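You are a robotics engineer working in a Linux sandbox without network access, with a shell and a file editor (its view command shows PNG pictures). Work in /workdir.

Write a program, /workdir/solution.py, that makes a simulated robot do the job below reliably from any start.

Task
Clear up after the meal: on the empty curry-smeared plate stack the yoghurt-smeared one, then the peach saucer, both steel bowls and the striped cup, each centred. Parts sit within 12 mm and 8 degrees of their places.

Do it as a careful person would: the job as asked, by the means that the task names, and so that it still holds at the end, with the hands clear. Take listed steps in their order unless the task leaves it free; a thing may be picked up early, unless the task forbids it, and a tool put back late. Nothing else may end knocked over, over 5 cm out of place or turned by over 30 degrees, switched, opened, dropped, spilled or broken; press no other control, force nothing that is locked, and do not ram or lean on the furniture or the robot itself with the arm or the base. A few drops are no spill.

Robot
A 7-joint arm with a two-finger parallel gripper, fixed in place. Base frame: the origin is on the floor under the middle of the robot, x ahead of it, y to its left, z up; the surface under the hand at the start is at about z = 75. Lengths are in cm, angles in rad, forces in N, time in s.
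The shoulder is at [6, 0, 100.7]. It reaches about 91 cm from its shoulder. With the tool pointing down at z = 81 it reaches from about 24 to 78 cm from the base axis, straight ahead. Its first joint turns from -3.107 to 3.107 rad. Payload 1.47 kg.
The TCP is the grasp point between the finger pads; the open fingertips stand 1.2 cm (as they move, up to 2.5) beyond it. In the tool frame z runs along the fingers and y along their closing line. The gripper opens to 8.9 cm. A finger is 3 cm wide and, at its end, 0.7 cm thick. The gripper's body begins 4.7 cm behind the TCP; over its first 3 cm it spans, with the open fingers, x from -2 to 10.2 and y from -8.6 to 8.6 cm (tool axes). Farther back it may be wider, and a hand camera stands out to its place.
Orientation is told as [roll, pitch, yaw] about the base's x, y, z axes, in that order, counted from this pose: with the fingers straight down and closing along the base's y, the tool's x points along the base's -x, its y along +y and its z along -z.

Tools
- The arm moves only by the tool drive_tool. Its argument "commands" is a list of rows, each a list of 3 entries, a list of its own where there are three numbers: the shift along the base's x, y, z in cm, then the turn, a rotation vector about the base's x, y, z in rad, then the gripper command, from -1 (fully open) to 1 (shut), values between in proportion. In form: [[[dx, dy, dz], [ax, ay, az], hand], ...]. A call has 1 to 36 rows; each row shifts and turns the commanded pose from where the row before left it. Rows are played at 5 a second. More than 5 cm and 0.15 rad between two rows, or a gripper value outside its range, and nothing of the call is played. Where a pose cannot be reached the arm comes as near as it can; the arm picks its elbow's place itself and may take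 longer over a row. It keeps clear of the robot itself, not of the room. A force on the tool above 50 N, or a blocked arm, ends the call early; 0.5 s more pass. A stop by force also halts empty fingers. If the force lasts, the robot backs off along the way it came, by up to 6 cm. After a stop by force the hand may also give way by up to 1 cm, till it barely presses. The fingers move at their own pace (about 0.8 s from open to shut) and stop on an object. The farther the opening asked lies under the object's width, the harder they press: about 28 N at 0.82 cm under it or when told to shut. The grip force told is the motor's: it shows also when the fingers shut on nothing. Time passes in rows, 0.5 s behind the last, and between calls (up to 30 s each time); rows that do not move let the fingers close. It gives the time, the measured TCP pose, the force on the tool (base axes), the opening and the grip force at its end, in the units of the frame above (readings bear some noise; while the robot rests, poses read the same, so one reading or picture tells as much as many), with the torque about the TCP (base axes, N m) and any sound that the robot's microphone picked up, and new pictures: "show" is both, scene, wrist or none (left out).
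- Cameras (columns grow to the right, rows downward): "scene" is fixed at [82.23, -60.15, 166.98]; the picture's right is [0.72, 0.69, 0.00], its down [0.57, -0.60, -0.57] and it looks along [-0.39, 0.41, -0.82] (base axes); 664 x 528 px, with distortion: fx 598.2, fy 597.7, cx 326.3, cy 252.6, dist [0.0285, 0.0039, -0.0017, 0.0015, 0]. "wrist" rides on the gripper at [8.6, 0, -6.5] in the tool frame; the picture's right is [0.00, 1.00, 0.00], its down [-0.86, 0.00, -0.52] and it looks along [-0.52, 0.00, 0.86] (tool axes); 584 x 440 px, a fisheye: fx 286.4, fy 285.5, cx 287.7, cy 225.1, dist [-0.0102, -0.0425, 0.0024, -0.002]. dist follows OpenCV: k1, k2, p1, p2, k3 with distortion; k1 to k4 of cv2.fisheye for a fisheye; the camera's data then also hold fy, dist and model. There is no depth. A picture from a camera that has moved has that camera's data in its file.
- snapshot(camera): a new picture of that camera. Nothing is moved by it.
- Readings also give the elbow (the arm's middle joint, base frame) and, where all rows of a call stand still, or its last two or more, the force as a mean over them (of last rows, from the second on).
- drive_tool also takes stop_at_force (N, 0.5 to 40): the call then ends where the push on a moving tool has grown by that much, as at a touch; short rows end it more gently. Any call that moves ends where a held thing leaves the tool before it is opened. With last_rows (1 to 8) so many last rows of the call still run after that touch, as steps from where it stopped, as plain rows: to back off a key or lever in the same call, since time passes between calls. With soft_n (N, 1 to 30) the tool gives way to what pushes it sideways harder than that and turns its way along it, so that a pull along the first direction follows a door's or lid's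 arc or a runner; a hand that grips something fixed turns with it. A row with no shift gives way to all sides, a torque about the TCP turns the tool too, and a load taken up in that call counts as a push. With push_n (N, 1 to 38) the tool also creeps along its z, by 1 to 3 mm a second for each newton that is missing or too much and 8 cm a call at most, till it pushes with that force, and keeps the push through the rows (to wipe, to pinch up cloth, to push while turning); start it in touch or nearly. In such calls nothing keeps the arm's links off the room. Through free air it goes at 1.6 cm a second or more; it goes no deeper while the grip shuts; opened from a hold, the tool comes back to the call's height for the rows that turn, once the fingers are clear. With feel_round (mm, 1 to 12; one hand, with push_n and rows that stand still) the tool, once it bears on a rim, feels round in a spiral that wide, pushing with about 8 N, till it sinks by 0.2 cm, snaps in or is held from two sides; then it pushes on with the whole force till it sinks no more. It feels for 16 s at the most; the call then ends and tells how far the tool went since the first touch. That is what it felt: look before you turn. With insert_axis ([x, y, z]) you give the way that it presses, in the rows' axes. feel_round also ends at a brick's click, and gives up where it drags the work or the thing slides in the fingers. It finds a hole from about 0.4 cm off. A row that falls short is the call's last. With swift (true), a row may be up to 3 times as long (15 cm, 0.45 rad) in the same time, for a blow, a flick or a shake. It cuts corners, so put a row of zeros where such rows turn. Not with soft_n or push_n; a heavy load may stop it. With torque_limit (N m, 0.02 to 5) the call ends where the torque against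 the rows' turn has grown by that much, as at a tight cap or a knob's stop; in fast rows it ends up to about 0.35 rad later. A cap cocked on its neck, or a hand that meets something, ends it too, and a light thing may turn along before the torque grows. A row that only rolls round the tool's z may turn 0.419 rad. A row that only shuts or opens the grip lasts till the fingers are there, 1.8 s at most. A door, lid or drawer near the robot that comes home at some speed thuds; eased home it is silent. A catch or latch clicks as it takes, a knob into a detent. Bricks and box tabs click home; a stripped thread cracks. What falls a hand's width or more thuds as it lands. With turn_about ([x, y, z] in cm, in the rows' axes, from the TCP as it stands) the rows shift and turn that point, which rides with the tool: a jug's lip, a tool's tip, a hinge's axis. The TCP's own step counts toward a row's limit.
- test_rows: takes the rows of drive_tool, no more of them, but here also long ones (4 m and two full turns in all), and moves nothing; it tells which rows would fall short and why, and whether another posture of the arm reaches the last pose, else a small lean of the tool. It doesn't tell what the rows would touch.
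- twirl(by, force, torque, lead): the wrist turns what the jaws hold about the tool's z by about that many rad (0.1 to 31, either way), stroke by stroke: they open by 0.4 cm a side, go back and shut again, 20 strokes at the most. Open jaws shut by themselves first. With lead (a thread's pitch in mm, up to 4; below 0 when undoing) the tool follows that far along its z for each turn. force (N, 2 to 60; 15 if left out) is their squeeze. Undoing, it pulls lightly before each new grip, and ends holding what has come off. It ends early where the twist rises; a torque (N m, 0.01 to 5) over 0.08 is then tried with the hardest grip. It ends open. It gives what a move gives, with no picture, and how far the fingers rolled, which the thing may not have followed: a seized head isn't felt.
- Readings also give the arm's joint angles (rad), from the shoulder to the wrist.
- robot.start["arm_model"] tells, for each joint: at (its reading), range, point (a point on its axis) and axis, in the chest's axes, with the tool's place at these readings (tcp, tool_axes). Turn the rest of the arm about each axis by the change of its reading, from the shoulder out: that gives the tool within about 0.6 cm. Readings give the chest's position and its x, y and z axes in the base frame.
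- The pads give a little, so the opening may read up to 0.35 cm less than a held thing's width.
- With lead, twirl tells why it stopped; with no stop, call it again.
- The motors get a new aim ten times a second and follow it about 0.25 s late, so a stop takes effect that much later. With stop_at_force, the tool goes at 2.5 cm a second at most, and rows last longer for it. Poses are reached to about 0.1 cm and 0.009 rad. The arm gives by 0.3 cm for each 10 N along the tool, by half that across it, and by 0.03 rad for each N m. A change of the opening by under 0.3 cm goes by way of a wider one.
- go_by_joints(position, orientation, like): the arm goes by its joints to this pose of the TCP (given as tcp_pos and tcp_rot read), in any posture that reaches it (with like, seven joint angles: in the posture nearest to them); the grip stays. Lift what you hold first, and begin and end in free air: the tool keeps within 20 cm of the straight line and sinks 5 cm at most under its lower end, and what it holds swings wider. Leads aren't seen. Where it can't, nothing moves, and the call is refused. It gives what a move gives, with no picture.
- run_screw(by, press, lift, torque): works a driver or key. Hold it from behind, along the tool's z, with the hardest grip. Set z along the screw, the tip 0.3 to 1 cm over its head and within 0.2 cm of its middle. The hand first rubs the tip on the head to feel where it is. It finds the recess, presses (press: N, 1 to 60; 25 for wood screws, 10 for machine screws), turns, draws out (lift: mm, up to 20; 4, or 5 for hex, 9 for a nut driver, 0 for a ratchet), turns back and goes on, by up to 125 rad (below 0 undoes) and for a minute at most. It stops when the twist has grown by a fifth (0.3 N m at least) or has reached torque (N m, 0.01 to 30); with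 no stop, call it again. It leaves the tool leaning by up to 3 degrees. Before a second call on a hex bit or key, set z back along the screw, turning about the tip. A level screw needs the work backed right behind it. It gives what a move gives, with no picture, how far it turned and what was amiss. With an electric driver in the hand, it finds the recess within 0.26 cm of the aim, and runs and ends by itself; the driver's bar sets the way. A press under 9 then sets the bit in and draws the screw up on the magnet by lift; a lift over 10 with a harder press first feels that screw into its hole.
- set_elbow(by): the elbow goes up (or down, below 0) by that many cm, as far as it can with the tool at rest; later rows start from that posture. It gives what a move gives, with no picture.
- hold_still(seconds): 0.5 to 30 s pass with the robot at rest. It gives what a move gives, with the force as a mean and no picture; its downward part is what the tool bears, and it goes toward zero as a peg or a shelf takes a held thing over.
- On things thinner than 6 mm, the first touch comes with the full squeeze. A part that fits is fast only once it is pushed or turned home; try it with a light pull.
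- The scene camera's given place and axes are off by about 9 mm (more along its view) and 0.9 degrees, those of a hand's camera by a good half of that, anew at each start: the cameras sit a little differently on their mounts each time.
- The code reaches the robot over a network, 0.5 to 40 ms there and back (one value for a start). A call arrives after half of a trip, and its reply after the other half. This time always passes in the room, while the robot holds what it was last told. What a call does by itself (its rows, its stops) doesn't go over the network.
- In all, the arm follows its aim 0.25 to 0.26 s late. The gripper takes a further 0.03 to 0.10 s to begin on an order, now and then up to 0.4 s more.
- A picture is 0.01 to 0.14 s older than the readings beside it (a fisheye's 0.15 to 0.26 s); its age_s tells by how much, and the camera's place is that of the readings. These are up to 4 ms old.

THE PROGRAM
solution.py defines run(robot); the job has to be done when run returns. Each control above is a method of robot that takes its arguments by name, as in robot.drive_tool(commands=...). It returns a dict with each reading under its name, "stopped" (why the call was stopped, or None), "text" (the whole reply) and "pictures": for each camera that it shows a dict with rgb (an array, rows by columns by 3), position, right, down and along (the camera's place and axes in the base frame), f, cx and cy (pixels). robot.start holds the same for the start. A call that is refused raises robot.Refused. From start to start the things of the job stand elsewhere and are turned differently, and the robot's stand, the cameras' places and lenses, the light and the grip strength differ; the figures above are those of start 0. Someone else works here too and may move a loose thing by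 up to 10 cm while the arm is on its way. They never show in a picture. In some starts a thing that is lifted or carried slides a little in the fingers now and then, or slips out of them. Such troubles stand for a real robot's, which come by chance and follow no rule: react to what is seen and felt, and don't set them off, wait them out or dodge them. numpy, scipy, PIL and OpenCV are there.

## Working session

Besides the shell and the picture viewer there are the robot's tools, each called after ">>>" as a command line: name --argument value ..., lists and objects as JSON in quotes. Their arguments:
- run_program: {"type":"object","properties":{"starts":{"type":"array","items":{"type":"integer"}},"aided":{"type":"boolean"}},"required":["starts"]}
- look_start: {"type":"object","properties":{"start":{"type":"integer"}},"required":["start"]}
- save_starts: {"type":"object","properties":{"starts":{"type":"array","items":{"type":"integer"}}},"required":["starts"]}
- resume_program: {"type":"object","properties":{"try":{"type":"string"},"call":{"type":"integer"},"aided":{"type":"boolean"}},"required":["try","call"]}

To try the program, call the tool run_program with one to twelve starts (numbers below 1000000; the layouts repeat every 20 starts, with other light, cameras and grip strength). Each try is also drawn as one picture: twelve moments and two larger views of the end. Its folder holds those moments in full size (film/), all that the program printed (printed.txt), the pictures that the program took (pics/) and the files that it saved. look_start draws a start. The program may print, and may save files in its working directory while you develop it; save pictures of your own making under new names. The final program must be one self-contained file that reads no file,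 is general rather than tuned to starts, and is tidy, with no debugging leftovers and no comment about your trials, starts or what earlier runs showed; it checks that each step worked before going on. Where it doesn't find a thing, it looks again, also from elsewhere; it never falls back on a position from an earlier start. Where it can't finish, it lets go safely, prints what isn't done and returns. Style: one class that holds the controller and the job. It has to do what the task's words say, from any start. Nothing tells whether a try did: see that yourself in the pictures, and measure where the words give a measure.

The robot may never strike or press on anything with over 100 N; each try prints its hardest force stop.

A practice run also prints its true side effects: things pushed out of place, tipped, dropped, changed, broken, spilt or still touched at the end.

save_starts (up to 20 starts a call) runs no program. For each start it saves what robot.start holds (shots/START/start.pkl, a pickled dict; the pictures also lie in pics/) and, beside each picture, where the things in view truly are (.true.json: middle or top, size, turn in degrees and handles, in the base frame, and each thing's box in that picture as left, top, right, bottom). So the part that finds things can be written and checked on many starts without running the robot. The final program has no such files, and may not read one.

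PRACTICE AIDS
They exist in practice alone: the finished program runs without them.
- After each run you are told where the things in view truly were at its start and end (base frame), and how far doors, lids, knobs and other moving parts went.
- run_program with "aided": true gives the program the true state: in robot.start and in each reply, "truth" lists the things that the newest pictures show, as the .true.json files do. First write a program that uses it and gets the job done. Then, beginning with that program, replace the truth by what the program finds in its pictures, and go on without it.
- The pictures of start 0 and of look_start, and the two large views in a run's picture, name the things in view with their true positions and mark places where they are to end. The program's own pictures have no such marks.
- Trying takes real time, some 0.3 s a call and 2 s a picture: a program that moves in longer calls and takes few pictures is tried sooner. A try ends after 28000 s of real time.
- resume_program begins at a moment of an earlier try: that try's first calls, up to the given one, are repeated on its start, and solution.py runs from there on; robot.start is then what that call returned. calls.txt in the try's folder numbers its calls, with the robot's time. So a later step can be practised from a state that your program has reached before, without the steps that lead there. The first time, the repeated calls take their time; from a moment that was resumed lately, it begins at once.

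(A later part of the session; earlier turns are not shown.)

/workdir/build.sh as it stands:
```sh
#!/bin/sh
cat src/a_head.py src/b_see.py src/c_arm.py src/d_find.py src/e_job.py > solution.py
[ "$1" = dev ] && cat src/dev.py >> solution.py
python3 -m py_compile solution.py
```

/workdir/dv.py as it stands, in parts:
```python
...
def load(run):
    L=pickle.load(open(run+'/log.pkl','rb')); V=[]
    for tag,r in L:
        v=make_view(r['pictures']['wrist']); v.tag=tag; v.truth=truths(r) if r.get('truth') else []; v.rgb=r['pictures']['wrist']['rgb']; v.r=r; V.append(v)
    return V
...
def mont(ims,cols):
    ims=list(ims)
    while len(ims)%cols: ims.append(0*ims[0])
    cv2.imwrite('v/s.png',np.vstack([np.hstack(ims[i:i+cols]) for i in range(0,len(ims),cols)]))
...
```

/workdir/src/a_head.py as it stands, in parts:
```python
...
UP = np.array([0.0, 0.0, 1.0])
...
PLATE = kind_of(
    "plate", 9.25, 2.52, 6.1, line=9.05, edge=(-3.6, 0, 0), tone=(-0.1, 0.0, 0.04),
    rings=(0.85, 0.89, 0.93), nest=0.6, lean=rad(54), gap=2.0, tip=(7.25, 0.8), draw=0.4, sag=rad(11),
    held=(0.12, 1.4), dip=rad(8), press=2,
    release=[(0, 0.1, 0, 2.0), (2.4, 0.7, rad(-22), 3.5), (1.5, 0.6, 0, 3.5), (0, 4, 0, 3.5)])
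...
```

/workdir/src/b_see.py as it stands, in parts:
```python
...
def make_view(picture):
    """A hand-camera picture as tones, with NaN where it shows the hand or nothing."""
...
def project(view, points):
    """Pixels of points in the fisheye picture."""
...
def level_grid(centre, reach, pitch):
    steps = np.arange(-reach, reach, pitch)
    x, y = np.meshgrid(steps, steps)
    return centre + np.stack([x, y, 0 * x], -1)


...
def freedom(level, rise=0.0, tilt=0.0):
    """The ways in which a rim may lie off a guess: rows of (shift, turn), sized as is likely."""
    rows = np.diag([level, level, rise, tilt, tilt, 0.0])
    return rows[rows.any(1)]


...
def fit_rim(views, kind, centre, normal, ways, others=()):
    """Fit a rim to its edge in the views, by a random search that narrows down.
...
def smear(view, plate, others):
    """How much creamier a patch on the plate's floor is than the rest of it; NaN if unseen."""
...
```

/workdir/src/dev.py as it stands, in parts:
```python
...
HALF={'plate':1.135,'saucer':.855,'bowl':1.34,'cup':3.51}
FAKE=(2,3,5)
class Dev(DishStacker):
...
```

```bash
cd /workdir && cat src/e_job.py; cat lg.sh; cat ed1.py
```

```text
    # ------------------------------------------------------------ handling a dish

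    def holding(self, dish):
        low, high = dish.kind.held
        return low < self.reading["finger_gap"] < high and self.reading["finger_force"] > 5

    def still_there(self, dish, noise):
        """Look from where the hand is; tells whether the dish stands about where it was thought to."""
        view, before = self.look(), dish.centre
        rim = self.find(dish, [view], freedom(0.5, 0.1))
        if rim and apart(rim.centre, before) > noise:
            self.relocate(dish, rim.centre * LEVEL + before * UP, dish.normal)
        return rim is not None and apart(dish.centre, before) < 1.2

    def sight_handle(self, cup):
        """Look till it is plain how the cup's handle lies; among dishes, its last known way is surer."""
        if len(cup.handles) == 1 and self.on_stack(cup):
            return
        for slant in (40, 25, None):
            self.find_handle(cup)
            if slant is None or abs(np.sin(cup.handles - cup.handles[0])).max() < 0.3:
                return
            self.look_at(cup.centre, slant=rad(slant))

    def prepare_grip(self, dish):
        """The heading and side of the grip on a dish; one that is hemmed in is first slid clear."""
        if dish.kind.handle:
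            self.sight_handle(dish)
        cost, angle, side = self.choose_grip(dish)
        if cost > HEMMED_IN and dish.kind.tip and not self.on_stack(dish):
            spot, cost_there = self.freer_spot(dish)
            if cost_there < cost:
                self.nudge(dish, spot)
                dish.centre, dish.landmark, dish.failed, dish.since = spot, [], [], len(self.views)
                self.locate(dish)
                cost, angle, side = self.choose_grip(dish)
        if cost > TOO_TIGHT:
            dish.failed = []
            raise RuntimeError(f"there is no room to take the {dish.name}")
        return angle, side

    def pick_up(self, dish):
        """Take the dish and lift it, looking at it again at each stage."""
        kind = dish.kind
        angle, side = self.prepare_grip(dish)
        offset, axes = (upright_to(dish.normal) @ spin(angle) @ part for part in grip_in_dish(kind, side))
        back = offset - APPROACH * axes[:, 2]
        self.set_opening(kind.gap)
        self.travel(dish.centre + back + HOVER * UP, axes)
        for step, noise in ((back, 0.0), (offset, 0.6)):
            if not self.still_there(dish, noise):
                raise RuntimeError(f"the {dish.name} has been moved")
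            place = dish.centre + step
            self.drive([(place, axes, kind.gap)], pace=0.5, stop_at_force=3)
            if np.linalg.norm(self.pose()[0] - place) > 0.45:
                dish.failed.append(angle)
                raise RuntimeError(f"the hand met something on its way to the {dish.name}")
        if not self.still_there(dish, 1.2):
            raise RuntimeError(f"the {dish.name} has been moved")
        dish.landmark = []
        if kind.tip is None:
            self.set_opening(2 * kind.radius - 0.9)
            self.shift(2.5 * UP, pace=0.8, rest=2)
        else:
            self.set_opening(0.0)
            sag = turn(kind.sag * np.cross(UP, heading(angle))) @ upright_to(dish.normal).T
            self.drive([(place + 0.8 * UP, axes, 0.0), (place + 2.3 * UP, sag @ axes, 0.0)], 0.6, rest=2)
        if not self.holding(dish):
            dish.failed.append(angle)
            raise RuntimeError(f"the fingers missed the {dish.name}")
        dish.gripped = dish.in_hand = hanging(kind, side)
        dish.handles_in_hand = heading(dish.handles) @ axes

    def level_grip(self, dish, view):
        """Measure the dish in the hand; gives the tool's pose, counted from its levelled rim."""
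        if not self.holding(dish):
            raise RuntimeError(f"the {dish.name} slipped out")
        place, axes = self.pose()
        guesses = [(dish.gripped, 0, 1, 0.05), (dish.in_hand, 0, 1, 0.1), (dish.in_hand, 0, 3, 0.15)]
        guesses += [(dish.gripped, drop, 1.5, 0.2) for drop in (1, 2, 3)]
        score = 0.3
        for (middle, normal), drop, play, lead in guesses:
            centre = place + axes @ middle - drop * UP
            rim = fit_rim([view], dish.kind, centre, axes @ normal, play * play_in_hand(place, axes, centre))
            if rim.score > score + lead:
                slide = axes.T @ (rim.centre - place) - dish.gripped[0]
                trust = slide @ slide / (slide @ slide + 0.25)  # a small slide is mostly the picture's error
                score, dish.in_hand = rim.score, (dish.gripped[0] + trust * slide, axes.T @ rim.normal)
        dish.centre, dish.normal = place + axes @ dish.in_hand[0], axes @ dish.in_hand[1]
        level = upright_to(dish.normal).T
        return level @ (place - dish.centre), level @ axes

    def carry(self, dish, grip, seat):
        """Carry the held dish a stretch of the best way to seat; the last stretch is a short one."""
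        grid = self.carry_map(dish, grip, seat)
        grid.cost[grid.starts[0]] = 1.0
        if apart(seat, dish.origin) < 0.1:  # there is room where it came from
            grid.cost[grid.goals] = 1.0
        goal_costs = self.set_down_costs(dish, grip, seat)
        self.raise_elbow()
        for _ in range(8):
            total, way = cheapest_way(grid, np.where(HEADINGS == 0, 0, np.inf), goal_costs)
            if not np.isfinite(total):
                raise RuntimeError(f"there is no way to carry the {dish.name}")
            if grid.room[way[0]] < 1 and len(way) > 1:  # no room to rise on the spot
                way = way[1:]
            short = self.first_short([(grid.places[n], grid.axes[n]) for n in way])
            if short is None:
                break
            grid.cost[np.linalg.norm(grid.places - grid.places[way[short]], axis=1) < 2.5] += 60
        far = sum(apart(grid.spots[n], seat) > 2 * dish.kind.radius + 3 for n in way)
        way = way if far < 4 else way[:far if far < 14 else 10]
        self.drive([(grid.places[n], grid.axes[n], self.opening) for n in way], pace=1.2, rest=1)

    def deliver(self, dish, spot=None):
        """Bring the held dish to the stack or to spot, centre it there, lower it by touch and let go."""
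        kind, corrections = dish.kind, 0
        for _ in range(16):
            view = self.look()
            grip = self.level_grip(dish, view)
            if spot is None and apart(dish.centre, self.seat(dish)) < 3:
                if not self.find_stack(dish, [view], noise=0.6):
                    raise RuntimeError("the stack isn't to be seen")
            seat = self.seat(dish) if spot is None else spot
            slid = np.linalg.norm(dish.in_hand[0] - dish.gripped[0]) > 1.5 and spot is None
            if slid and dish.slides < 2 and apart(dish.centre, dish.origin) < apart(dish.centre, seat):
                dish.slides += 1
                raise RuntimeError(f"the {dish.name} has slid in the fingers")
            if apart(dish.centre, seat) >= 3:
                self.review([view])
                self.carry(dish, grip, seat)
                continue
            place, axes = set_down_pose(kind, grip, seat)
            here, tool = self.aim = self.pose()
            askew = np.linalg.norm(step_between((here, tool), (place, axes))[1])
            if corrections == 3 or apart(place, here) < 0.3 and askew < rad(2.5):
                break
            corrections += 1
            over = np.r_[place[:2], max(here[2], place[2] + 2.8)]
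            self.drive([(over, axes, self.opening)], pace=1.0, rest=2)
        else:
            raise RuntimeError(f"the {dish.name} doesn't get to its place")
        self.drive([(np.r_[place[:2], here[2]], axes, self.opening)])
        touched = self.drive([(place - 0.8 * UP, axes, self.opening)], pace=0.3, stop_at_force=kind.press)
        if spot is None and not (touched and self.pose()[0][2] < place[2] + 2.2):
            raise RuntimeError(f"the {dish.name} didn't meet the stack at its height")
        handles = dish.handles_in_hand @ axes.T
        dish.centre, dish.normal, dish.since = seat + kind.height * UP, UP, len(self.views)
        dish.handles = np.arctan2(handles[:, 1], handles[:, 0])
        self.let_go(dish)

    def let_go(self, dish):
        """Open, and draw the outer finger from under the rim while it turns steep, so it drags nothing."""
        place, axes = self.aim = self.pose()
        middle, dish.in_hand = dish.in_hand[0], None
        if dish.kind.release is None:
            self.set_opening(OPEN)
            self.shift(7 * UP, pace=1.0)
            return
        out = unit(-(axes @ middle) * LEVEL)
        side = np.sign(axes[:, 1] @ (out - UP))

        def outer_tip(gap):
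            return np.array([0, side * gap / 2, fingertip_reach(gap)])

        self.opening = self.reading["finger_gap"]
        tip, steps = place + axes @ outer_tip(self.opening), []
        for outward, rise, lean, gap in dish.kind.release:
            tip = tip + outward * out + rise * UP
            axes = turn(lean * np.cross(UP, out)) @ axes
            steps.append((tip - axes @ outer_tip(gap), axes, gap))
        self.drive(steps[:1], pace=0.3, rest=2)
        self.drive(steps[1:-1], pace=0.5)
        self.drive(steps[-1:])

    def nudge(self, dish, goal):
        """Press on the floor of a dish with the shut fingers, and draw it to goal."""
        floor = dish.centre - (dish.kind.height - DISH_FLOOR) * dish.normal
        shift = (goal - floor) * LEVEL
        place = floor + fingertip_reach(0.3) * UP
        places, tools = np.tile(place, (len(HEADINGS), 1)), spin(HEADINGS) @ TOOL_DOWN
        costs = self.pose_costs([(places + way, tools, 0.3) for way in (HOVER * UP, 0 * UP, shift)],
                                self.posts(without=self.with_those_under(dish, floor)))
        if not costs.min() < TOO_TIGHT:
            raise RuntimeError(f"there is no room to press on the {dish.name}")
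        axes = tools[(costs - 3 * tools[:, :, 0] @ self.pose()[1][:, 0]).argmin()]
        self.set_opening(0.3)
        self.travel(place + HOVER * UP, axes)
        if not self.on_stack(dish) and not self.still_there(dish, 1.2):
            raise RuntimeError(f"the {dish.name} has been moved")
        self.drive([(place + 1.2 * UP, axes, 0.3)], pace=0.5, stop_at_force=3)
        if not self.drive([(place - 1.0 * UP, axes, 0.3)], pace=0.2, stop_at_force=3):
            raise RuntimeError(f"the fingers didn't meet the {dish.name}")
        self.shift(shift, pace=max(0.15, apart(goal, floor) / 30), rest=4, push_n=6)
        self.aim = self.pose()
        self.drive([(self.aim[0] + 0.3 * UP, axes, 1.2)], rest=2)
        self.shift(HOVER * UP, pace=1.0)

    def clear_hand(self, dish):
        """After a trouble: put back what the hand holds, or else set it down, and draw the hand away."""
        for _ in range(2):
            if dish.in_hand and self.holding(dish):
                with suppress(RuntimeError):
                    self.shift(UP, pace=1.0, rest=1)
                with suppress(RuntimeError):
                    return self.deliver(dish, dish.origin)
        if dish.in_hand and self.holding(dish):
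            with suppress(RuntimeError):
                self.shift(-12 * UP, pace=0.4, stop_at_force=2)
        place, axes = self.aim = self.pose()
        if dish.in_hand:
            dish.centre = place + axes @ dish.in_hand[0]
            dish.centre[2] = (self.seat(dish)[2] if self.on_stack(dish) else TABLE) + dish.kind.height
            dish.normal, dish.in_hand, dish.handles, dish.since = UP, None, HEADINGS, len(self.views)
        self.set_opening(max(self.opening, dish.kind.gap))
        if place[2] < TABLE + 12:
            self.shift(-2.5 * axes[:, 2], pace=0.5, stop_at_force=8)
            self.shift(HOVER * UP, pace=0.5, stop_at_force=8)

    # ------------------------------------------------------------ the job

    def bearing(self):
        """The direction from the shoulder to the spot of the table that the fixed camera looks at."""
        scene = self.robot.start["pictures"]["scene"]
        eye, along = np.array(scene["position"]), np.array(scene["along"])
        middle = eye + along * (TABLE - eye[2]) / along[2] - self.shoulder
        return np.arctan2(middle[1], middle[0])

    def survey(self):
        """Find the dishes and what stands round them, and put the dishes in the stack's order."""
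        self.shift(max(0.0, TABLE + 37 - self.aim[0][2]) * UP, pace=4)
        self.set_opening(0.4)
        for radius, span in ((42, 1.2), (54, 1.4), (32, 1.8)):
            self.sweep(self.bearing(), radius, span)
            missing = self.take_stock(self.views) if self.views else DISH_NAMES
            if not missing:
                break
        if set(missing) & set(DISH_NAMES):
            raise RuntimeError(f"not found: {', '.join(missing)}")
        self.refine_stock()
        self.floor = TABLE
        plates, saucer, bowls, cup = ([thing for thing in self.things if thing.kind is kind]
                                      for kind in (PLATE, SAUCER, BOWL, CUP))
        plates = self.tell_plates(plates)
        bowls.sort(key=lambda bowl: apart(bowl.centre, plates[0].centre))
        self.dishes = plates + saucer + bowls + cup
        for rank, (dish, name) in enumerate(zip(self.dishes, ORDER)):
            dish.rank, dish.name = rank, name
        self.find_holder(self.views)
        self.outline = ConvexHull([thing.centre[:2] for thing in self.things]).equations

    def tell_plates(self, plates):
        """The two empty plates: the curry plate, then the one with the creamy smear of yoghurt."""
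        for target in ((plates[0].centre + plates[1].centre) / 2, plates[0].centre, plates[1].centre):
            self.look_at(target, 30, rad(25))
            self.refine_stock()
            cream = []
            for plate in plates:
                smears = [smear(view, plate, self.others(plate)) for view in self.views[plate.since:]]
                cream.append(np.nanmedian(smears) if np.isfinite(smears).any() else np.nan)
            if np.max(cream) > 1.7 * np.min(cream) + 0.002:
                break
        if not np.max(cream) > 1.2 * np.min(cream):
            raise RuntimeError("the yoghurt plate can't be told from the curry plate")
        return [plates[n] for n in np.argsort(cream)]

    def misfit(self, dish):
        """How far a dish is off the stack's axis or the dish under it (cm), and its lean (degrees)."""
        foot = dish.centre - dish.kind.height / 2 * (dish.normal + UP)
        aside = max(apart(foot, self.dishes[rank].centre) for rank in (0, dish.rank - 1))
        return np.hypot(aside, foot[2] - self.seat(dish)[2]), np.degrees(tilt_of(dish.normal))

    def inspect(self, dish):
        """Locate a dish and, if it is on the stack, the stack under it; gives its misfit."""
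        views = self.locate(dish)
        if dish.rank > 1 and self.on_stack(dish):
            self.find_stack(dish, views)
        elif dish.rank == 1 and self.misfit(dish)[0] < 2.5 and self.misfit(dish)[1] < 2.5:
            if abs(dish.centre[2] - PLATE.height - self.seat(dish)[2]) < 0.3:  # nested, so on one axis
                self.relocate(self.dishes[0], dish.centre * LEVEL + self.dishes[0].centre * UP)
        return self.misfit(dish)

    def work_on(self, dish):
        """Look at a dish and do the next thing for it.

        Gives 1 if it sits centred and level, -1 if the dish under it is to be seen to again, else 0.
        """
        off, lean = self.inspect(dish)
        if off < min(0.7 + 0.08 * dish.mends, 0.95) and lean < min(4.2 + 0.8 * dish.mends, 6.5):
            self.disturbed = False
            return 1
        if self.on_stack(dish):
            dish.mends += 1
            limits = (6, 6, 6, 1.5) if dish.kind.tip else (1.5, 0)  # what is mended in place, try by try
            if off < limits[(dish.mends - 1) % len(limits)]:
                if dish.kind.tip:
                    self.nudge(dish, self.seat(dish))
                    return 0
            elif dish.rank > 1:
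                self.pick_up(dish)
                self.deliver(dish, dish.origin)
                return -1
        elif self.disturbed and dish.rank > 1:
            self.disturbed = False
            return -1
        self.pick_up(dish)
        self.deliver(dish)
        return 0

    def recover(self, dish):
        """Free the hand after a trouble; if a dish was in it, the stack may have been disturbed."""
        self.disturbed = self.disturbed or dish.in_hand is not None
        self.clear_hand(dish)
        if self.disturbed:
            self.find_stack(dish, self.look_at(self.seat(dish), 30))

    def run(self):
        rank, troubles = 1, 0
        try:
            self.survey()
        except RuntimeError as trouble:
            print(f"Nothing is stacked: {trouble}.")
            return
        for _ in range(50):
            dish = self.dishes[rank]
            try:
                rank += self.work_on(dish)
            except RuntimeError as trouble:
                print(f"{dish.name}: {trouble}")
                troubles += 1
                for _ in range(2):
                    with suppress(RuntimeError):
                        self.recover(dish)
                        break
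            if rank == len(self.dishes):
                print("All dishes are stacked on the curry plate.")
                return
            if troubles == 14:
                break
        print(f"Not stacked: {', '.join(ORDER[rank:])}.")


def run(robot):
    DishStacker(robot).run()
#!/bin/sh
for r in "$@"; do echo "== $r"; python3 - $r <<'P'
import sys,re
for l in open(sys.argv[1]+'/log.txt'):
    l=l.rstrip()
    if l.startswith('INSPECT'):
        m=re.match(r'INSPECT (.*?) \[(.*?)\] \[(.*?)\] (.*?)\|',l); off=float(m[3].split()[0])
        if off<12: print('  ',m[1][:12],m[3],m[4][:70])
    elif re.search('TROUBLE|NUDGE|SHORT|REFUSED|Error|^real|LETGO',l): print(l[:130])
P
done
import re
def sub(f,a,b,n=1):
    s=open(f).read(); assert s.count(a)>=1,(f,a); assert n==0 or s.count(a)==n,(f,a,s.count(a)); open(f,'w').write(s.replace(a,b))
A,B,C,D,E=(f'src/{n}.py' for n in('a_head','b_see','c_arm','d_find','e_job'))
```

```bash
cd /workdir && sed -i 's/^FAKE=(2,3,5)/FAKE=()/' src/dev.py && cp -r src bak/src_015 && sh build.sh && wc -l solution.py && awk 'length>110' solution.py | wc -l && tail -5 solution.py
```

```text
1419 solution.py
0
        print(f"Not stacked: {', '.join(ORDER[rank:])}.")


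def run(robot):
    DishStacker(robot).run()
```

>>> run_program --starts '[100,101,102,103,104,105]'

```text
start 100: the program ran to its end; ended at 434 s after 255 calls; force stops 0; side effects: none; picture: runs/016_start100/film.png
truly, at the start (base frame, cm): curry plate middle [55.1, -0.9, 76.4], turned -95.0 degrees; yoghurt plate middle [41.8, -14.2, 76.4], turned -60.0 degrees; peach saucer middle [75.6, -4.9, 76.1], turned -143.0 degrees; steel bowl middle [9.5, -43.6, 76.5], turned -125.0 degrees; steel bowl middle [48.0, -53.5, 76.5], turned -137.0 degrees; striped cup middle [29.0, -25.3, 78.4], turned -125.0 degrees; jug lid middle [62.2, -20.1, 97.0], turned -17.0 degrees; water jug middle [59.8, -19.4, 85.9], turned -17.0 degrees; jug lid middle [55.2, -36.8, 99.7], turned -43.0 degrees; holder cap middle [61.5, 11.4, 76.4], turned -94.0 degrees; water jug middle [53.6, -35.3, 86.9], turned -43.0 degrees; toothpick holder middle [64.9, 11.4, 76.4], turned -91.0 degrees
truly, at the end (base frame, cm): curry plate middle [55.1, -1.0, 76.4], turned -95.0 degrees; yoghurt plate middle [55.1, -1.0, 76.9], turned -72.0 degrees; peach saucer middle [55.5, -0.6, 77.1], turned -143.0 degrees; steel bowl middle [55.4, -1.4, 78.8], turned -98.0 degrees; steel bowl middle [55.4, -1.3, 78.0], turned 74.0 degrees; striped cup middle [55.4, -2.3, 81.1], turned -76.0 degrees; jug lid middle [62.2, -20.1, 97.0], turned -17.0 degrees; water jug middle [59.8, -19.4, 85.9], turned -17.0 degrees; holder cap middle [61.5, 11.4, 76.4], turned -94.0 degrees; toothpick holder middle [64.9, 11.4, 76.4], turned -91.0 degrees; jug lid middle [55.2, -36.8, 99.7], turned -43.0 degrees; water jug middle [53.6, -35.3, 86.9], turned -43.0 degrees; pizza box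 inner wall middle [78.2, 11.0, 75.1], turned to -0.0 degrees (shut 90.0, open 0.0); pizza box wall top middle [80.3, 13.1, 75.1], turned to -0.0 degrees (shut 90.0, open 0.0); pizza box left front ear middle [74.1, 23.6, 75.1], turned to -0.0 degrees (shut 90.0, open 0.0); pizza box front wall middle [82.4, 15.2, 75.1], turned to -0.0 degrees (shut 90.0, open 0.0)
truly, parts that move: pizza box inner wall turns from 90 (shut) to 0 (open) degrees: -0 at the start, -0 to -0 on the way, -0 at the end; pizza box wall top turns from 90 (shut) to 0 (open) degrees: -0 at the start, -0 to -0 on the way, -0 at the end; pizza box left front ear turns from 90 (shut) to 0 (open) degrees: -0 at the start, -0 to -0 on the way, -0 at the end; pizza box front wall turns from 90 (shut) to 0 (open) degrees: -0 at the start, -0 to -0 on the way, -0 at the end; pizza box right front ear turns from 90 (shut) to 0 (open) degrees: -0 at the start, -0 to -0 on the way, -0 at the end
striped cup: stopped in row 10: the held thing left the tool; the commanded pose is now the measured one
All dishes are stacked on the curry plate.

start 101: the program ran to its end; ended at 338 s after 201 calls; force stops 0; side effects: none; picture: runs/016_start101/film.png
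truly, at the start (base frame, cm): curry plate middle [51.5, -4.4, 76.4], turned -95.0 degrees; yoghurt plate middle [38.3, -17.7, 76.4], turned -60.0 degrees; peach saucer middle [70.8, -5.4, 76.1], turned -118.0 degrees; steel bowl middle [7.2, -48.8, 76.5], turned -135.0 degrees; steel bowl middle [41.8, -54.2, 76.5], turned -145.0 degrees; striped cup middle [25.5, -28.9, 78.4], turned -125.0 degrees; holder cap middle [58.0, 7.9, 76.4], turned -94.0 degrees; toothpick holder middle [61.4, 7.8, 76.4], turned -91.0 degrees; jug lid middle [58.7, -23.7, 97.0], turned -17.0 degrees; water jug middle [56.3, -22.9, 85.9], turned -17.0 degrees
truly, at the end (base frame, cm): curry plate middle [51.6, -4.6, 76.4], turned -95.0 degrees; yoghurt plate middle [51.7, -4.6, 77.1], turned -61.0 degrees; peach saucer middle [51.8, -4.3, 77.3], turned -104.0 degrees; steel bowl middle [51.9, -4.6, 78.8], turned -96.0 degrees; steel bowl middle [52.0, -4.6, 78.2], turned 84.0 degrees; striped cup middle [51.6, -6.0, 81.1], turned -94.0 degrees; jug lid middle [58.7, -23.7, 97.0], turned -17.0 degrees; water jug middle [56.3, -22.9, 85.9], turned -17.0 degrees; holder cap middle [58.0, 7.9, 76.4], turned -94.0 degrees; toothpick holder middle [61.4, 7.8, 76.4], turned -91.0 degrees; jug lid middle [51.7, -40.4, 99.7], turned -43.0 degrees; pizza box inner wall middle [74.7, 7.5, 75.1], turned to -0.0 degrees (shut 90.0, open 0.0); water jug middle [50.1, -38.8, 86.9], turned -43.0 degrees; pizza box wall top middle [76.7, 9.6, 75.1], turned to -0.0 degrees (shut 90.0, open 0.0); pizza box front wall middle [78.8, 11.7, 75.1], turned to -0.0 degrees (shut 90.0, open 0.0); pizza box left front ear middle [70.5, 20.1, 75.1], turned to -0.0 degrees (shut 90.0, open 0.0)
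truly, parts that move: pizza box inner wall turns from 90 (shut) to 0 (open) degrees: -0 at the start, -0 to -0 on the way, -0 at the end; pizza box wall top turns from 90 (shut) to 0 (open) degrees: -0 at the start, -0 to -0 on the way, -0 at the end; pizza box left front ear turns from 90 (shut) to 0 (open) degrees: -0 at the start, -0 to -0 on the way, -0 at the end; pizza box front wall turns from 90 (shut) to 0 (open) degrees: -0 at the start, -0 to -0 on the way, -0 at the end; pizza box right front ear turns from 90 (shut) to 0 (open) degrees: -0 at the start, -0 to -0 on the way, -0 at the end; pizza box left side turns from 90 (shut) to 0 (open) degrees: 0 at the start, 0 to 0 on the way, 0 at the end; pizza box right side turns from 90 (shut) to 0 (open) degrees: 0 at the start, 0 to 0 on the way, 0 at the end
All dishes are stacked on the curry plate.

start 102: the program ran to its end; ended at 400 s after 229 calls; force stops 0; side effects: none; picture: runs/016_start102/film.png
truly, at the start (base frame, cm): curry plate middle [29.6, 38.3, 76.4], turned -50.0 degrees; yoghurt plate middle [29.6, 19.5, 76.4], turned -15.0 degrees; peach saucer middle [42.8, 50.8, 76.1], turned -91.0 degrees; steel bowl middle [28.8, -24.9, 76.5], turned -78.0 degrees; steel bowl middle [63.1, -3.8, 76.5], turned -106.0 degrees; striped cup middle [26.6, 2.7, 78.4], turned -85.0 degrees; jug lid middle [55.1, 13.0, 99.7], turned 2.0 degrees; water jug middle [52.9, 12.9, 86.9], turned 2.0 degrees; jug lid middle [48.2, 29.8, 97.0], turned 28.0 degrees; water jug middle [46.0, 28.6, 85.9], turned 28.0 degrees; paper scrap middle [32.5, -4.7, 75.1], its own corners [[32.8, -1.4, 75.0], [29.2, -5.5, 75.0], [32.3, -8.1, 75.0], [35.8, -3.9, 75.0]], 100% lying open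; newspaper sheet middle [40.3, -11.1, 75.1], its own corners [[40.1, 1.8, 75.1], [27.6, -8.8, 75.2], [40.5, -24.0, 75.0], [53.0, -13.4, 75.3]], 100% lying open; food tub middle [74.9, 25.5, 78.8], turned -52.0 degrees; underplate middle [75.2, 25.9, 76.4], turned -70.0 degrees; bread cloth middle [50.9, -25.6, 76.1], its own corners [[52.6, -18.7, 75.2], [43.7, -19.8, 75.6], [53.5, -33.1, 70.5], [56.4, -18.9, 75.8]], 31% lying open; plastic wrapper middle [38.6, -25.0, 75.2], its own corners [[35.5, -18.1, 75.5], [35.7, -32.0, 75.2], [41.7, -31.9, 75.0], [41.4, -18.0, 75.2]], 100% lying open
truly, at the end (base frame, cm): curry plate middle [29.7, 38.2, 76.4], turned -50.0 degrees; yoghurt plate middle [29.8, 38.2, 77.1], turned -15.0 degrees; peach saucer middle [29.7, 38.6, 77.3], turned -91.0 degrees; steel bowl middle [30.2, 38.1, 78.8], turned -13.0 degrees; steel bowl middle [30.2, 38.1, 78.2], turned 167.0 degrees; striped cup middle [31.0, 37.1, 81.1], turned -40.0 degrees; jug lid middle [48.2, 29.8, 97.0], turned 28.0 degrees; water jug middle [46.0, 28.6, 85.9], turned 28.0 degrees; holder cap middle [25.5, 51.6, 76.4], turned -49.0 degrees; toothpick holder middle [27.9, 53.9, 76.4], turned -46.0 degrees; jug lid middle [55.1, 13.0, 99.7], turned 2.0 degrees; water jug middle [52.9, 12.9, 86.9], turned 2.0 degrees; pizza box inner wall middle [37.5, 63.1, 75.1], turned to -0.0 degrees (shut 90.0, open 0.0); pizza box wall top middle [37.5, 66.0, 75.1], turned to -0.0 degrees (shut 90.0, open 0.0); chicken scrap middle [63.0, 46.8, 76.5], turned -117.0 degrees; pizza box left front ear middle [25.7, 69.1, 75.1], turned to -0.0 degrees (shut 90.0, open 0.0)
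truly, parts that move: pizza box inner wall turns from 90 (shut) to 0 (open) degrees: -0 at the start, -0 to -0 on the way, -0 at the end; pizza box wall top turns from 90 (shut) to 0 (open) degrees: -0 at the start, -0 to -0 on the way, -0 at the end; pizza box left front ear turns from 90 (shut) to 0 (open) degrees: -0 at the start, -0 to -0 on the way, -0 at the end; pizza box front wall turns from 90 (shut) to 0 (open) degrees: -0 at the start, -0 to -0 on the way, -0 at the end; pizza box right front ear turns from 90 (shut) to 0 (open) degrees: -0 at the start, -0 to -0 on the way, -0 at the end; pizza box left side turns from 90 (shut) to 0 (open) degrees: 0 at the start, 0 to 0 on the way, 0 at the end
All dishes are stacked on the curry plate.

start 103: the program ran to its end; ended at 389 s after 225 calls; force stops 0; side effects: none; picture: runs/016_start103/film.png
truly, at the start (base frame, cm): curry plate middle [29.6, 33.3, 76.4], turned -50.0 degrees; yoghurt plate middle [29.6, 14.5, 76.4], turned -15.0 degrees; peach saucer middle [41.8, 45.9, 76.1], turned -81.0 degrees; steel bowl middle [28.3, -28.7, 76.5], turned -86.0 degrees; steel bowl middle [58.4, -8.4, 76.5], turned -84.0 degrees; striped cup middle [28.4, -2.4, 78.4], turned -80.0 degrees; jug lid middle [55.1, 8.0, 99.7], turned 2.0 degrees; jug lid middle [48.2, 24.8, 97.0], turned 28.0 degrees; water jug middle [52.9, 7.9, 86.9], turned 2.0 degrees; water jug middle [46.0, 23.6, 85.9], turned 28.0 degrees; paper scrap middle [32.5, -9.7, 75.1], its own corners [[32.8, -6.4, 75.0], [29.2, -10.5, 75.0], [32.3, -13.1, 75.0], [35.8, -8.9, 75.0]], 100% lying open; potato piece middle [72.7, 20.3, 77.7], turned -128.0 degrees; newspaper sheet middle [40.3, -16.1, 75.1], its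 own corners [[40.1, -3.2, 75.1], [27.6, -13.8, 75.2], [40.5, -29.0, 75.0], [53.0, -18.4, 75.3]], 100% lying open; food tub middle [74.9, 20.5, 78.8], turned -52.0 degrees; chicken piece middle [75.8, 22.2, 77.7], turned -50.0 degrees; underplate middle [75.2, 20.9, 76.4], turned -70.0 degrees
truly, at the end (base frame, cm): curry plate middle [29.7, 33.2, 76.4], turned -50.0 degrees; yoghurt plate middle [29.7, 33.1, 77.1], turned -13.0 degrees; peach saucer middle [29.5, 33.3, 77.2], turned -80.0 degrees; steel bowl middle [29.9, 32.9, 79.0], turned -42.0 degrees; steel bowl middle [29.9, 32.9, 78.2], turned 126.0 degrees; striped cup middle [29.9, 34.4, 81.3], turned 87.0 degrees; jug lid middle [48.2, 24.8, 97.0], turned 28.0 degrees; water jug middle [46.0, 23.6, 85.9], turned 28.0 degrees; holder cap middle [25.5, 46.6, 76.4], turned -49.0 degrees; toothpick holder middle [27.9, 48.9, 76.4], turned -46.0 degrees; jug lid middle [55.1, 8.0, 99.7], turned 2.0 degrees; water jug middle [52.9, 7.9, 86.9], turned 2.0 degrees; pizza box inner wall middle [37.5, 58.1, 75.1], turned to -0.0 degrees (shut 90.0, open 0.0); pizza box wall top middle [37.5, 61.0, 75.1], turned to -0.0 degrees (shut 90.0, open 0.0); pizza box left front ear middle [25.7, 64.1, 75.1], turned to -0.0 degrees (shut 90.0, open 0.0); pizza box front wall middle [37.5, 64.0, 75.1], turned to -0.0 degrees (shut 90.0, open 0.0)
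truly, parts that move: pizza box inner wall turns from 90 (shut) to 0 (open) degrees: -0 at the start, -0 to -0 on the way, -0 at the end; pizza box wall top turns from 90 (shut) to 0 (open) degrees: -0 at the start, -0 to -0 on the way, -0 at the end; pizza box left front ear turns from 90 (shut) to 0 (open) degrees: -0 at the start, -0 to -0 on the way, -0 at the end; pizza box front wall turns from 90 (shut) to 0 (open) degrees: -0 at the start, -0 to -0 on the way, -0 at the end; pizza box right front ear turns from 90 (shut) to 0 (open) degrees: -0 at the start, -0 to -0 on the way, -0 at the end; pizza box left side turns from 90 (shut) to 0 (open) degrees: 0 at the start, 0 to 0 on the way, 0 at the end
All dishes are stacked on the curry plate.

start 104: the program ran to its end; ended at 378 s after 237 calls; force stops 0; side effects: none; picture: runs/016_start104/film.png
truly, at the start (base frame, cm): curry plate middle [29.6, 33.3, 76.4], turned -50.0 degrees; yoghurt plate middle [29.6, 14.5, 76.4], turned -15.0 degrees; peach saucer middle [42.7, 45.4, 76.1], turned -99.0 degrees; steel bowl middle [27.2, -27.3, 76.5], turned -93.0 degrees; steel bowl middle [64.3, -8.2, 76.5], turned -93.0 degrees; striped cup middle [28.6, -2.9, 78.4], turned -91.0 degrees; jug lid middle [48.2, 24.8, 97.0], turned 28.0 degrees; water jug middle [46.0, 23.6, 85.9], turned 28.0 degrees; holder cap middle [25.5, 46.6, 76.4], turned -49.0 degrees; toothpick holder middle [27.9, 48.9, 76.4], turned -46.0 degrees; jug lid middle [55.1, 8.0, 99.7], turned 2.0 degrees; pizza box inner wall middle [37.5, 58.1, 75.1], turned to -0.0 degrees (shut 90.0, open 0.0); water jug middle [52.9, 7.9, 86.9], turned 2.0 degrees; pizza box wall top middle [37.5, 61.0, 75.1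], turned to -0.0 degrees (shut 90.0, open 0.0)
truly, at the end (base frame, cm): curry plate middle [29.6, 14.6, 76.9], turned -82.0 degrees; yoghurt plate middle [29.6, 14.6, 76.4], turned -15.0 degrees; peach saucer middle [29.5, 14.9, 77.1], turned 171.0 degrees; steel bowl middle [29.7, 14.9, 78.8], turned -91.0 degrees; steel bowl middle [29.7, 14.9, 78.0], turned 146.0 degrees; striped cup middle [29.1, 13.8, 81.1], turned -120.0 degrees; water jug middle [46.5, 23.9, 85.9], turned 27.0 degrees; jug lid middle [48.7, 25.0, 97.0], turned 27.0 degrees; water jug middle [52.9, 7.9, 86.9], turned 2.0 degrees; jug lid middle [55.1, 8.0, 99.7], turned 2.0 degrees; paper scrap middle [32.5, -9.7, 75.1], its own corners [[32.8, -6.4, 75.0], [29.2, -10.5, 75.0], [32.3, -13.1, 75.0], [35.8, -8.9, 75.0]], 100% lying open; holder cap middle [25.5, 46.6, 76.4], turned -49.0 degrees; newspaper sheet middle [40.3, -16.1, 75.1], its own corners [[40.1, -3.2, 75.1], [27.6, -13.8, 75.2], [40.5, -29.0, 75.0], [53.0, -18.4, 75.3]], 100% lying open; toothpick holder middle [27.9, 48.9, 76.4], turned -46.0 degrees; chicken scrap middle [63.0, 41.8, 76.5], turned -117.0 degrees
truly, parts that move: pizza box inner wall turns from 90 (shut) to 0 (open) degrees: -0 at the start, -0 to -0 on the way, -0 at the end; pizza box wall top turns from 90 (shut) to 0 (open) degrees: -0 at the start, -0 to -0 on the way, -0 at the end; pizza box left front ear turns from 90 (shut) to 0 (open) degrees: -0 at the start, -0 to -0 on the way, -0 at the end; pizza box front wall turns from 90 (shut) to 0 (open) degrees: -0 at the start, -0 to -0 on the way, -0 at the end; pizza box right front ear turns from 90 (shut) to 0 (open) degrees: -0 at the start, -0 to -0 on the way, -0 at the end; pizza box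 left side turns from 90 (shut) to 0 (open) degrees: 0 at the start, 0 to 0 on the way, 0 at the end
striped cup: there is no free way to a pose
striped cup: there is no free way to a pose
striped cup: there is no free way to a pose
striped cup: there is no free way to a pose
striped cup: there is no free way to a pose
striped cup: there is no free way to a pose
striped cup: there is no free way to a pose
striped cup: there is no free way to a pose
striped cup: there is no free way to a pose
striped cup: there is no free way to a pose
striped cup: there is no free way to a pose
striped cup: there is no free way to a pose
striped cup: there is no free way to a pose
striped cup: there is no free way to a pose
Not stacked: striped cup.

start 105: the program ran to its end; ended at 258 s after 160 calls; force stops 0; side effects: none; picture: runs/016_start105/film.png
truly, at the start (base frame, cm): curry plate middle [65.7, 2.6, 76.4], turned -95.0 degrees; yoghurt plate middle [52.4, -10.6, 76.4], turned -60.0 degrees; peach saucer middle [86.4, 0.4, 76.1], turned -139.0 degrees; steel bowl middle [21.7, -37.8, 76.5], turned -135.0 degrees; steel bowl middle [57.9, -48.3, 76.5], turned -132.0 degrees; striped cup middle [39.6, -21.8, 78.4], turned -125.0 degrees; jug lid middle [72.8, -16.6, 97.0], turned -17.0 degrees; jug lid middle [65.8, -33.3, 99.7], turned -43.0 degrees; water jug middle [70.4, -15.8, 85.9], turned -17.0 degrees; water jug middle [64.2, -31.8, 86.9], turned -43.0 degrees; paper scrap middle [37.3, -29.9, 75.1], its own corners [[39.9, -27.7, 75.0], [34.4, -28.1, 75.0], [34.8, -32.1, 75.0], [40.3, -31.7, 75.0]], 100% lying open
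truly, at the end (base frame, cm): curry plate middle [65.9, 2.3, 76.4], turned -95.0 degrees; yoghurt plate middle [65.9, 2.3, 77.1], turned -59.0 degrees; peach saucer middle [84.1, 2.5, 76.1], turned -138.0 degrees; steel bowl middle [21.7, -37.8, 76.5], turned -135.0 degrees; steel bowl middle [57.9, -48.3, 76.5], turned -132.0 degrees; striped cup middle [39.6, -21.8, 78.4], turned -125.0 degrees; jug lid middle [72.8, -16.6, 97.0], turned -17.0 degrees; water jug middle [70.4, -15.8, 85.9], turned -17.0 degrees; toothpick holder middle [75.5, 14.9, 76.4], turned -91.0 degrees; holder cap middle [72.1, 15.0, 76.4], turned -94.0 degrees; pizza box inner wall middle [88.8, 14.6, 75.1], turned to -0.0 degrees (shut 90.0, open 0.0); pizza box wall top middle [90.9, 16.6, 75.1], turned to -0.0 degrees (shut 90.0, open 0.0); pizza box front wall middle [93.0, 18.8, 75.1], turned to -0.0 degrees (shut 90.0, open 0.0); chicken scrap middle [95.3, -15.0, 76.5], turned -162.0 degrees; chicken bone middle [95.9, -16.5, 76.6], turned 173.0 degrees; chutney pot middle [103.9, 2.8, 76.4], turned -135.0 degrees
truly, parts that move: pizza box inner wall turns from 90 (shut) to 0 (open) degrees: -0 at the start, -0 to -0 on the way, -0 at the end; pizza box left front ear turns from 90 (shut) to 0 (open) degrees: -0 at the start, -0 to -0 on the way, -0 at the end; pizza box wall top turns from 90 (shut) to 0 (open) degrees: -0 at the start, -0 to -0 on the way, -0 at the end; pizza box front wall turns from 90 (shut) to 0 (open) degrees: -0 at the start, -0 to -0 on the way, -0 at the end; pizza box right front ear turns from 90 (shut) to 0 (open) degrees: -0 at the start, -0 to -0 on the way, -0 at the end; pizza box left side turns from 90 (shut) to 0 (open) degrees: 0 at the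 start, 0 to 0 on the way, 0 at the end
peach saucer: stopped in row 10: the held thing left the tool; the commanded pose is now the measured one
peach saucer: there is no room to press on the peach saucer
peach saucer: there is no room to press on the peach saucer
peach saucer: there is no room to press on the peach saucer
peach saucer: there is no room to press on the peach saucer
peach saucer: there is no room to press on the peach saucer
peach saucer: there is no room to press on the peach saucer
peach saucer: there is no room to press on the peach saucer
peach saucer: there is no room to press on the peach saucer
peach saucer: there is no room to press on the peach saucer
peach saucer: there is no room to press on the peach saucer
peach saucer: there is no room to press on the peach saucer
peach saucer: there is no room to press on the peach saucer
peach saucer: there is no room to press on the peach saucer
Not stacked: peach saucer, first steel bowl, second steel bowl, striped cup.
```

View /workdir/runs/016_start104/film.png

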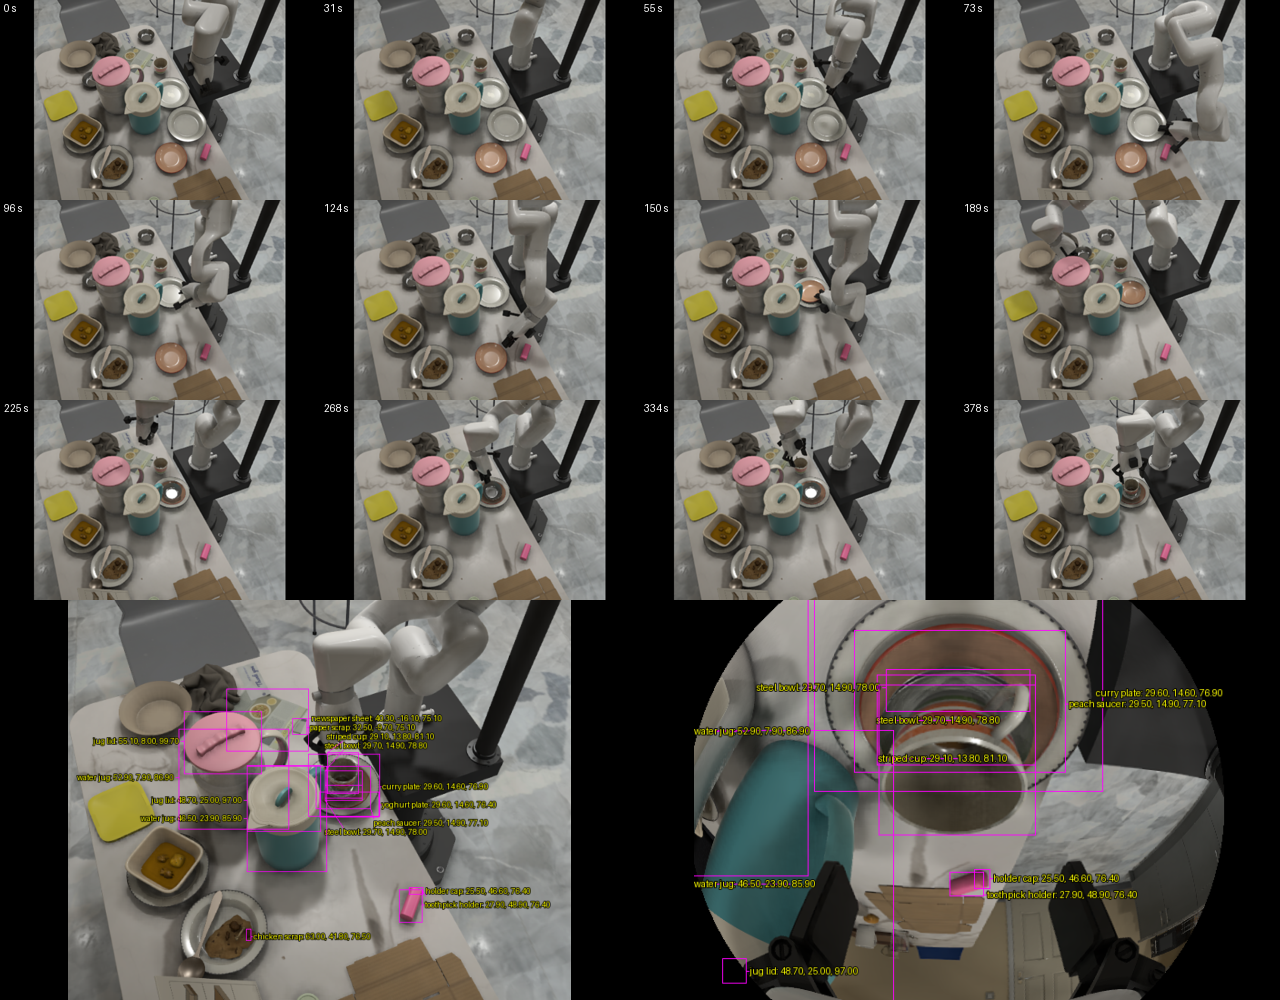

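```bash
cd /workdir && ls runs/016_start104 runs/016_start104/pics | head -40; ls runs/016_start104/pics | wc -l; cat runs/016_start104/calls.txt | cut -c1-200 | head -50; cat runs/016_start104/pics/*wrist.json | head -c 900; cat dv.py
```

```text
runs/016_start104:
calls.txt
film
film.png
pics
printed.txt
solution.py

runs/016_start104/pics:
000_scene.json
000_scene.png
000_wrist.json
000_wrist.png
004_wrist.json
004_wrist.png
007_wrist.json
007_wrist.png
009_wrist.json
009_wrist.png
011_wrist.json
011_wrist.png
013_wrist.json
013_wrist.png
017_wrist.json
017_wrist.png
019_wrist.json
019_wrist.png
027_wrist.json
027_wrist.png
031_wrist.json
031_wrist.png
033_wrist.json
033_wrist.png
036_wrist.json
036_wrist.png
038_wrist.json
038_wrist.png
041_wrist.json
041_wrist.png
043_wrist.json
138
1 0.8 s drive_tool
2 2.9 s drive_tool
3 4.2 s go_by_joints
4 4.2 s snapshot
5 6.2 s go_by_joints
6 6.2 s snapshot
7 7.6 s go_by_joints
8 7.6 s snapshot
9 9.0 s go_by_joints
10 9.0 s snapshot
11 11.0 s go_by_joints
12 11.0 s snapshot
13 12.3 s go_by_joints
14 14.4 s go_by_joints
15 14.4 s snapshot
16 15.6 s go_by_joints
17 15.7 s snapshot
18 30.9 s go_by_joints
19 32.2 s go_by_joints
20 33.4 s go_by_joints
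21 34.6 s go_by_joints
22 36.4 s go_by_joints
23 36.5 s snapshot
24 40.1 s go_by_joints
25 42.9 s go_by_joints
26 42.9 s snapshot
27 45.5 s go_by_joints
28 45.5 s snapshot
29 49.3 s go_by_joints
30 49.3 s snapshot
31 51.6 s go_by_joints
32 51.6 s snapshot
33 55.0 s go_by_joints
34 55.0 s snapshot
35 57.7 s go_by_joints
36 57.7 s snapshot
37 61.9 s go_by_joints
38 61.9 s snapshot
39 64.6 s drive_tool
40 66.0 s go_by_joints
41 67.4 s go_by_joints
42 67.5 s snapshot
43 71.0 s drive_tool
44 71.1 s snapshot
45 73.2 s drive_tool
46 73.3 s snapshot
47 75.0 s drive_tool
48 77.2 s drive_tool
49 77.2 s snapshot
50 77.9 s test_rows
{"position": [19.14, 33.23, 115.39], "right": [-0.0009, 1.0, 0.0004], "down": [0.8556, 0.0005, 0.5177], "along": [0.5177, 0.0008, -0.8556], "f": 286.4, "cx": 287.7, "cy": 225.1, "fy": 285.5, "dist": [-0.0102, -0.0425, 0.0024, -0.002], "model": "fisheye", "age_s": 0.254}{"position": [9.99, 41.81, 125.0], "right": [0.0953, 0.9954, 0.0031], "down": [0.9954, -0.0953, 0.0034], "along": [0.0037, 0.0027, -1.0], "f": 286.4, "cx": 287.7, "cy": 225.1, "fy": 285.5, "dist": [-0.0102, -0.0425, 0.0024, -0.002], "model": "fisheye", "age_s": 0.226}{"position": [25.89, 37.01, 124.97], "right": [0.4748, 0.8801, 0.0017], "down": [0.8801, -0.4748, 0.0009], "along": [0.0016, 0.0011, -1.0], "f": 286.4, "cx": 287.7, "cy": 225.1, "fy": 285.5, "dist": [-0.0102, -0.0425, 0.0024, -0.002], "model": "fisheye", "age_s": 0.239}{"position": [38.73, 26.26, 125.01], "right": [0.7834, 0.6216, 0.0009], "down": [0.6216, -0.import pickle,glob,time,json,sys,warnings
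exec(''.join(open(f'src/{n}.py').read() for n in ('a_head','b_see','c_arm','d_find','e_job')))
np.set_printoptions(precision=2,suppress=True,linewidth=200)
KIND={'curry plate':PLATE,'yoghurt plate':PLATE,'peach saucer':SAUCER,'steel bowl':BOWL,'striped cup':CUP}
HALF={'plate':1.135,'saucer':.855,'bowl':1.34,'cup':3.51}
def truths(r):
    out=[]
    for t in r['truth']:
        k=KIND.get(t['name']); c=np.array(t.get('centre',[0,0,0]),float); h=None
        if t['name']=='water jug':
            k=TEAL_JUG if t['size'][2]<23 else PINK_JUG; y=rad(t['yaw']); c=c+(0.9 if k is TEAL_JUG else 2.2)*heading(y); c[2]=75+k.height/2; h=y+np.pi
        if k is None: continue
        c[2]+=HALF.get(k.name,k.height/2)
        if k is CUP: h=rad(t['yaw']); c-=1.35*heading(h)
        out.append(Record(name=t['name'],kind=k,centre=c,normal=UP.copy(),tilt=t['tilt'],handle=h))
    return out
def load(run):
    L=pickle.load(open(run+'/log.pkl','rb')); V=[]
    for tag,r in L:
        v=make_view(r['pictures']['wrist']); v.tag=tag; v.truth=truths(r) if r.get('truth') else []; v.rgb=r['pictures']['wrist']['rgb']; v.r=r; V.append(v)
    return V
RUNS=sorted(glob.glob('runs/009_*'))
def draw(v,fits,col=(0,255,0)):
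    if not hasattr(v,'im'):
        v.im=v.rgb[:,:,::-1].copy(); v.im[np.isnan(v.colour[...,0])]//=2; v.im[np.isnan(v.colour[...,0]),0]+=50
        cv2.putText(v.im,v.tag,(3,14),0,.5,(0,255,255),1)
    for k,f in fits:
        for p in project(v,circle(f.centre,f.normal,k.line or k.radius,48)): cv2.circle(v.im,tuple(int(x*16) for x in p),12,col,-1,shift=4)
        if hasattr(f,'score'): cv2.putText(v.im,f'{k.name[:2]}{f.score:.2f}',tuple(int(x) for x in project(v,f.centre)-[22,0]),0,.42,col,1)
    return v.im
def mont(ims,cols):
    ims=list(ims)
    while len(ims)%cols: ims.append(0*ims[0])
    cv2.imwrite('v/s.png',np.vstack([np.hstack(ims[i:i+cols]) for i in range(0,len(ims),cols)]))
def setmount(V,m):
    for v in V: v.eye,v.axes=mounted(v.given,m)
def frame(V):
    S=[v for v in V if v.tag=='survey']
    cu=[t for v in S for t in v.truth if t.name=='curry plate'][0]; yo=[t for v in S for t in v.truth if t.name=='yoghurt plate'][0]
    ey=unit(cu.centre-yo.centre); ex=np.cross(ey,UP); return yo.centre*[1,1,0]-29.6*ex-19.5*ey,ex,ey
def alltruth(V):
    T=[]
    for v in V:
        if v.tag in('survey','plates'):
            for t in v.truth:
                if all(apart(t.centre,u.centre)>3 for u in T): T.append(t)
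    o,ex,ey=frame(V); T.append(Record(name='bread',kind=BREAD_BOWL,centre=o+67*ex-21.5*ey+79.3*UP,normal=UP,tilt=0,handle=None)); return T
def stacker():
    return DishStacker(Record(start=pickle.load(open('shots/0/start.pkl','rb'))))
```

```bash
cd /workdir && cat > pv.py <<'E'
from dv import *
import os,re
def pics(run,upto=10**9,cam='wrist'):
    V=[]
    for f in sorted(glob.glob(f'{run}/pics/*_{cam}.json')):
        n=int(os.path.basename(f).split('_')[0])
        if n>upto: break
        p=json.load(open(f)); p['rgb']=cv2.imread(f[:-4]+'png')[:,:,::-1].copy()
        v=make_view(p); v.rgb=p['rgb']; v.n=n; v.tag=str(n); V.append(v)
    return V
def plan(v,centre,reach,pitch):
    g=level_grid(centre,reach,pitch); px=project(v,g).astype(np.float32)
    return cv2.remap(v.rgb,px,None,cv2.INTER_CUBIC)
E
cat > u1.py <<'E'
from pv import *
V=pics(sys.argv[1],60)[1:]
C=np.array(eval(sys.argv[2])+[77.52]);Y=np.array(eval(sys.argv[3])+[77.52])
rows=[]
for c in (C,Y):
    ims=[]
    for v in V[:13]:
        rim=fit_rim([v],PLATE,c,UP,freedom(1.0,.6))
        s=smear(v,rim,[])
        im=plan(v,rim.centre-2.07*UP,10,.09)[:,:,::-1].copy()
        m=np.median(im[80:140,80:140],(0,1)); im=np.clip((im-m)*3+150,0,255).astype(np.uint8)
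        cv2.putText(im,f'{v.n} {s*100:.1f} d{np.linalg.norm(v.eye-c):.0f}',(3,14),0,.5,(0,0,255),1); ims.append(im)
    rows+=ims+[0*ims[0]]
mont(rows,7)
E
python3 u1.py runs/016_start104 "[29.6,33.3]" "[29.6,14.5]"
```

```text
(no output)
```

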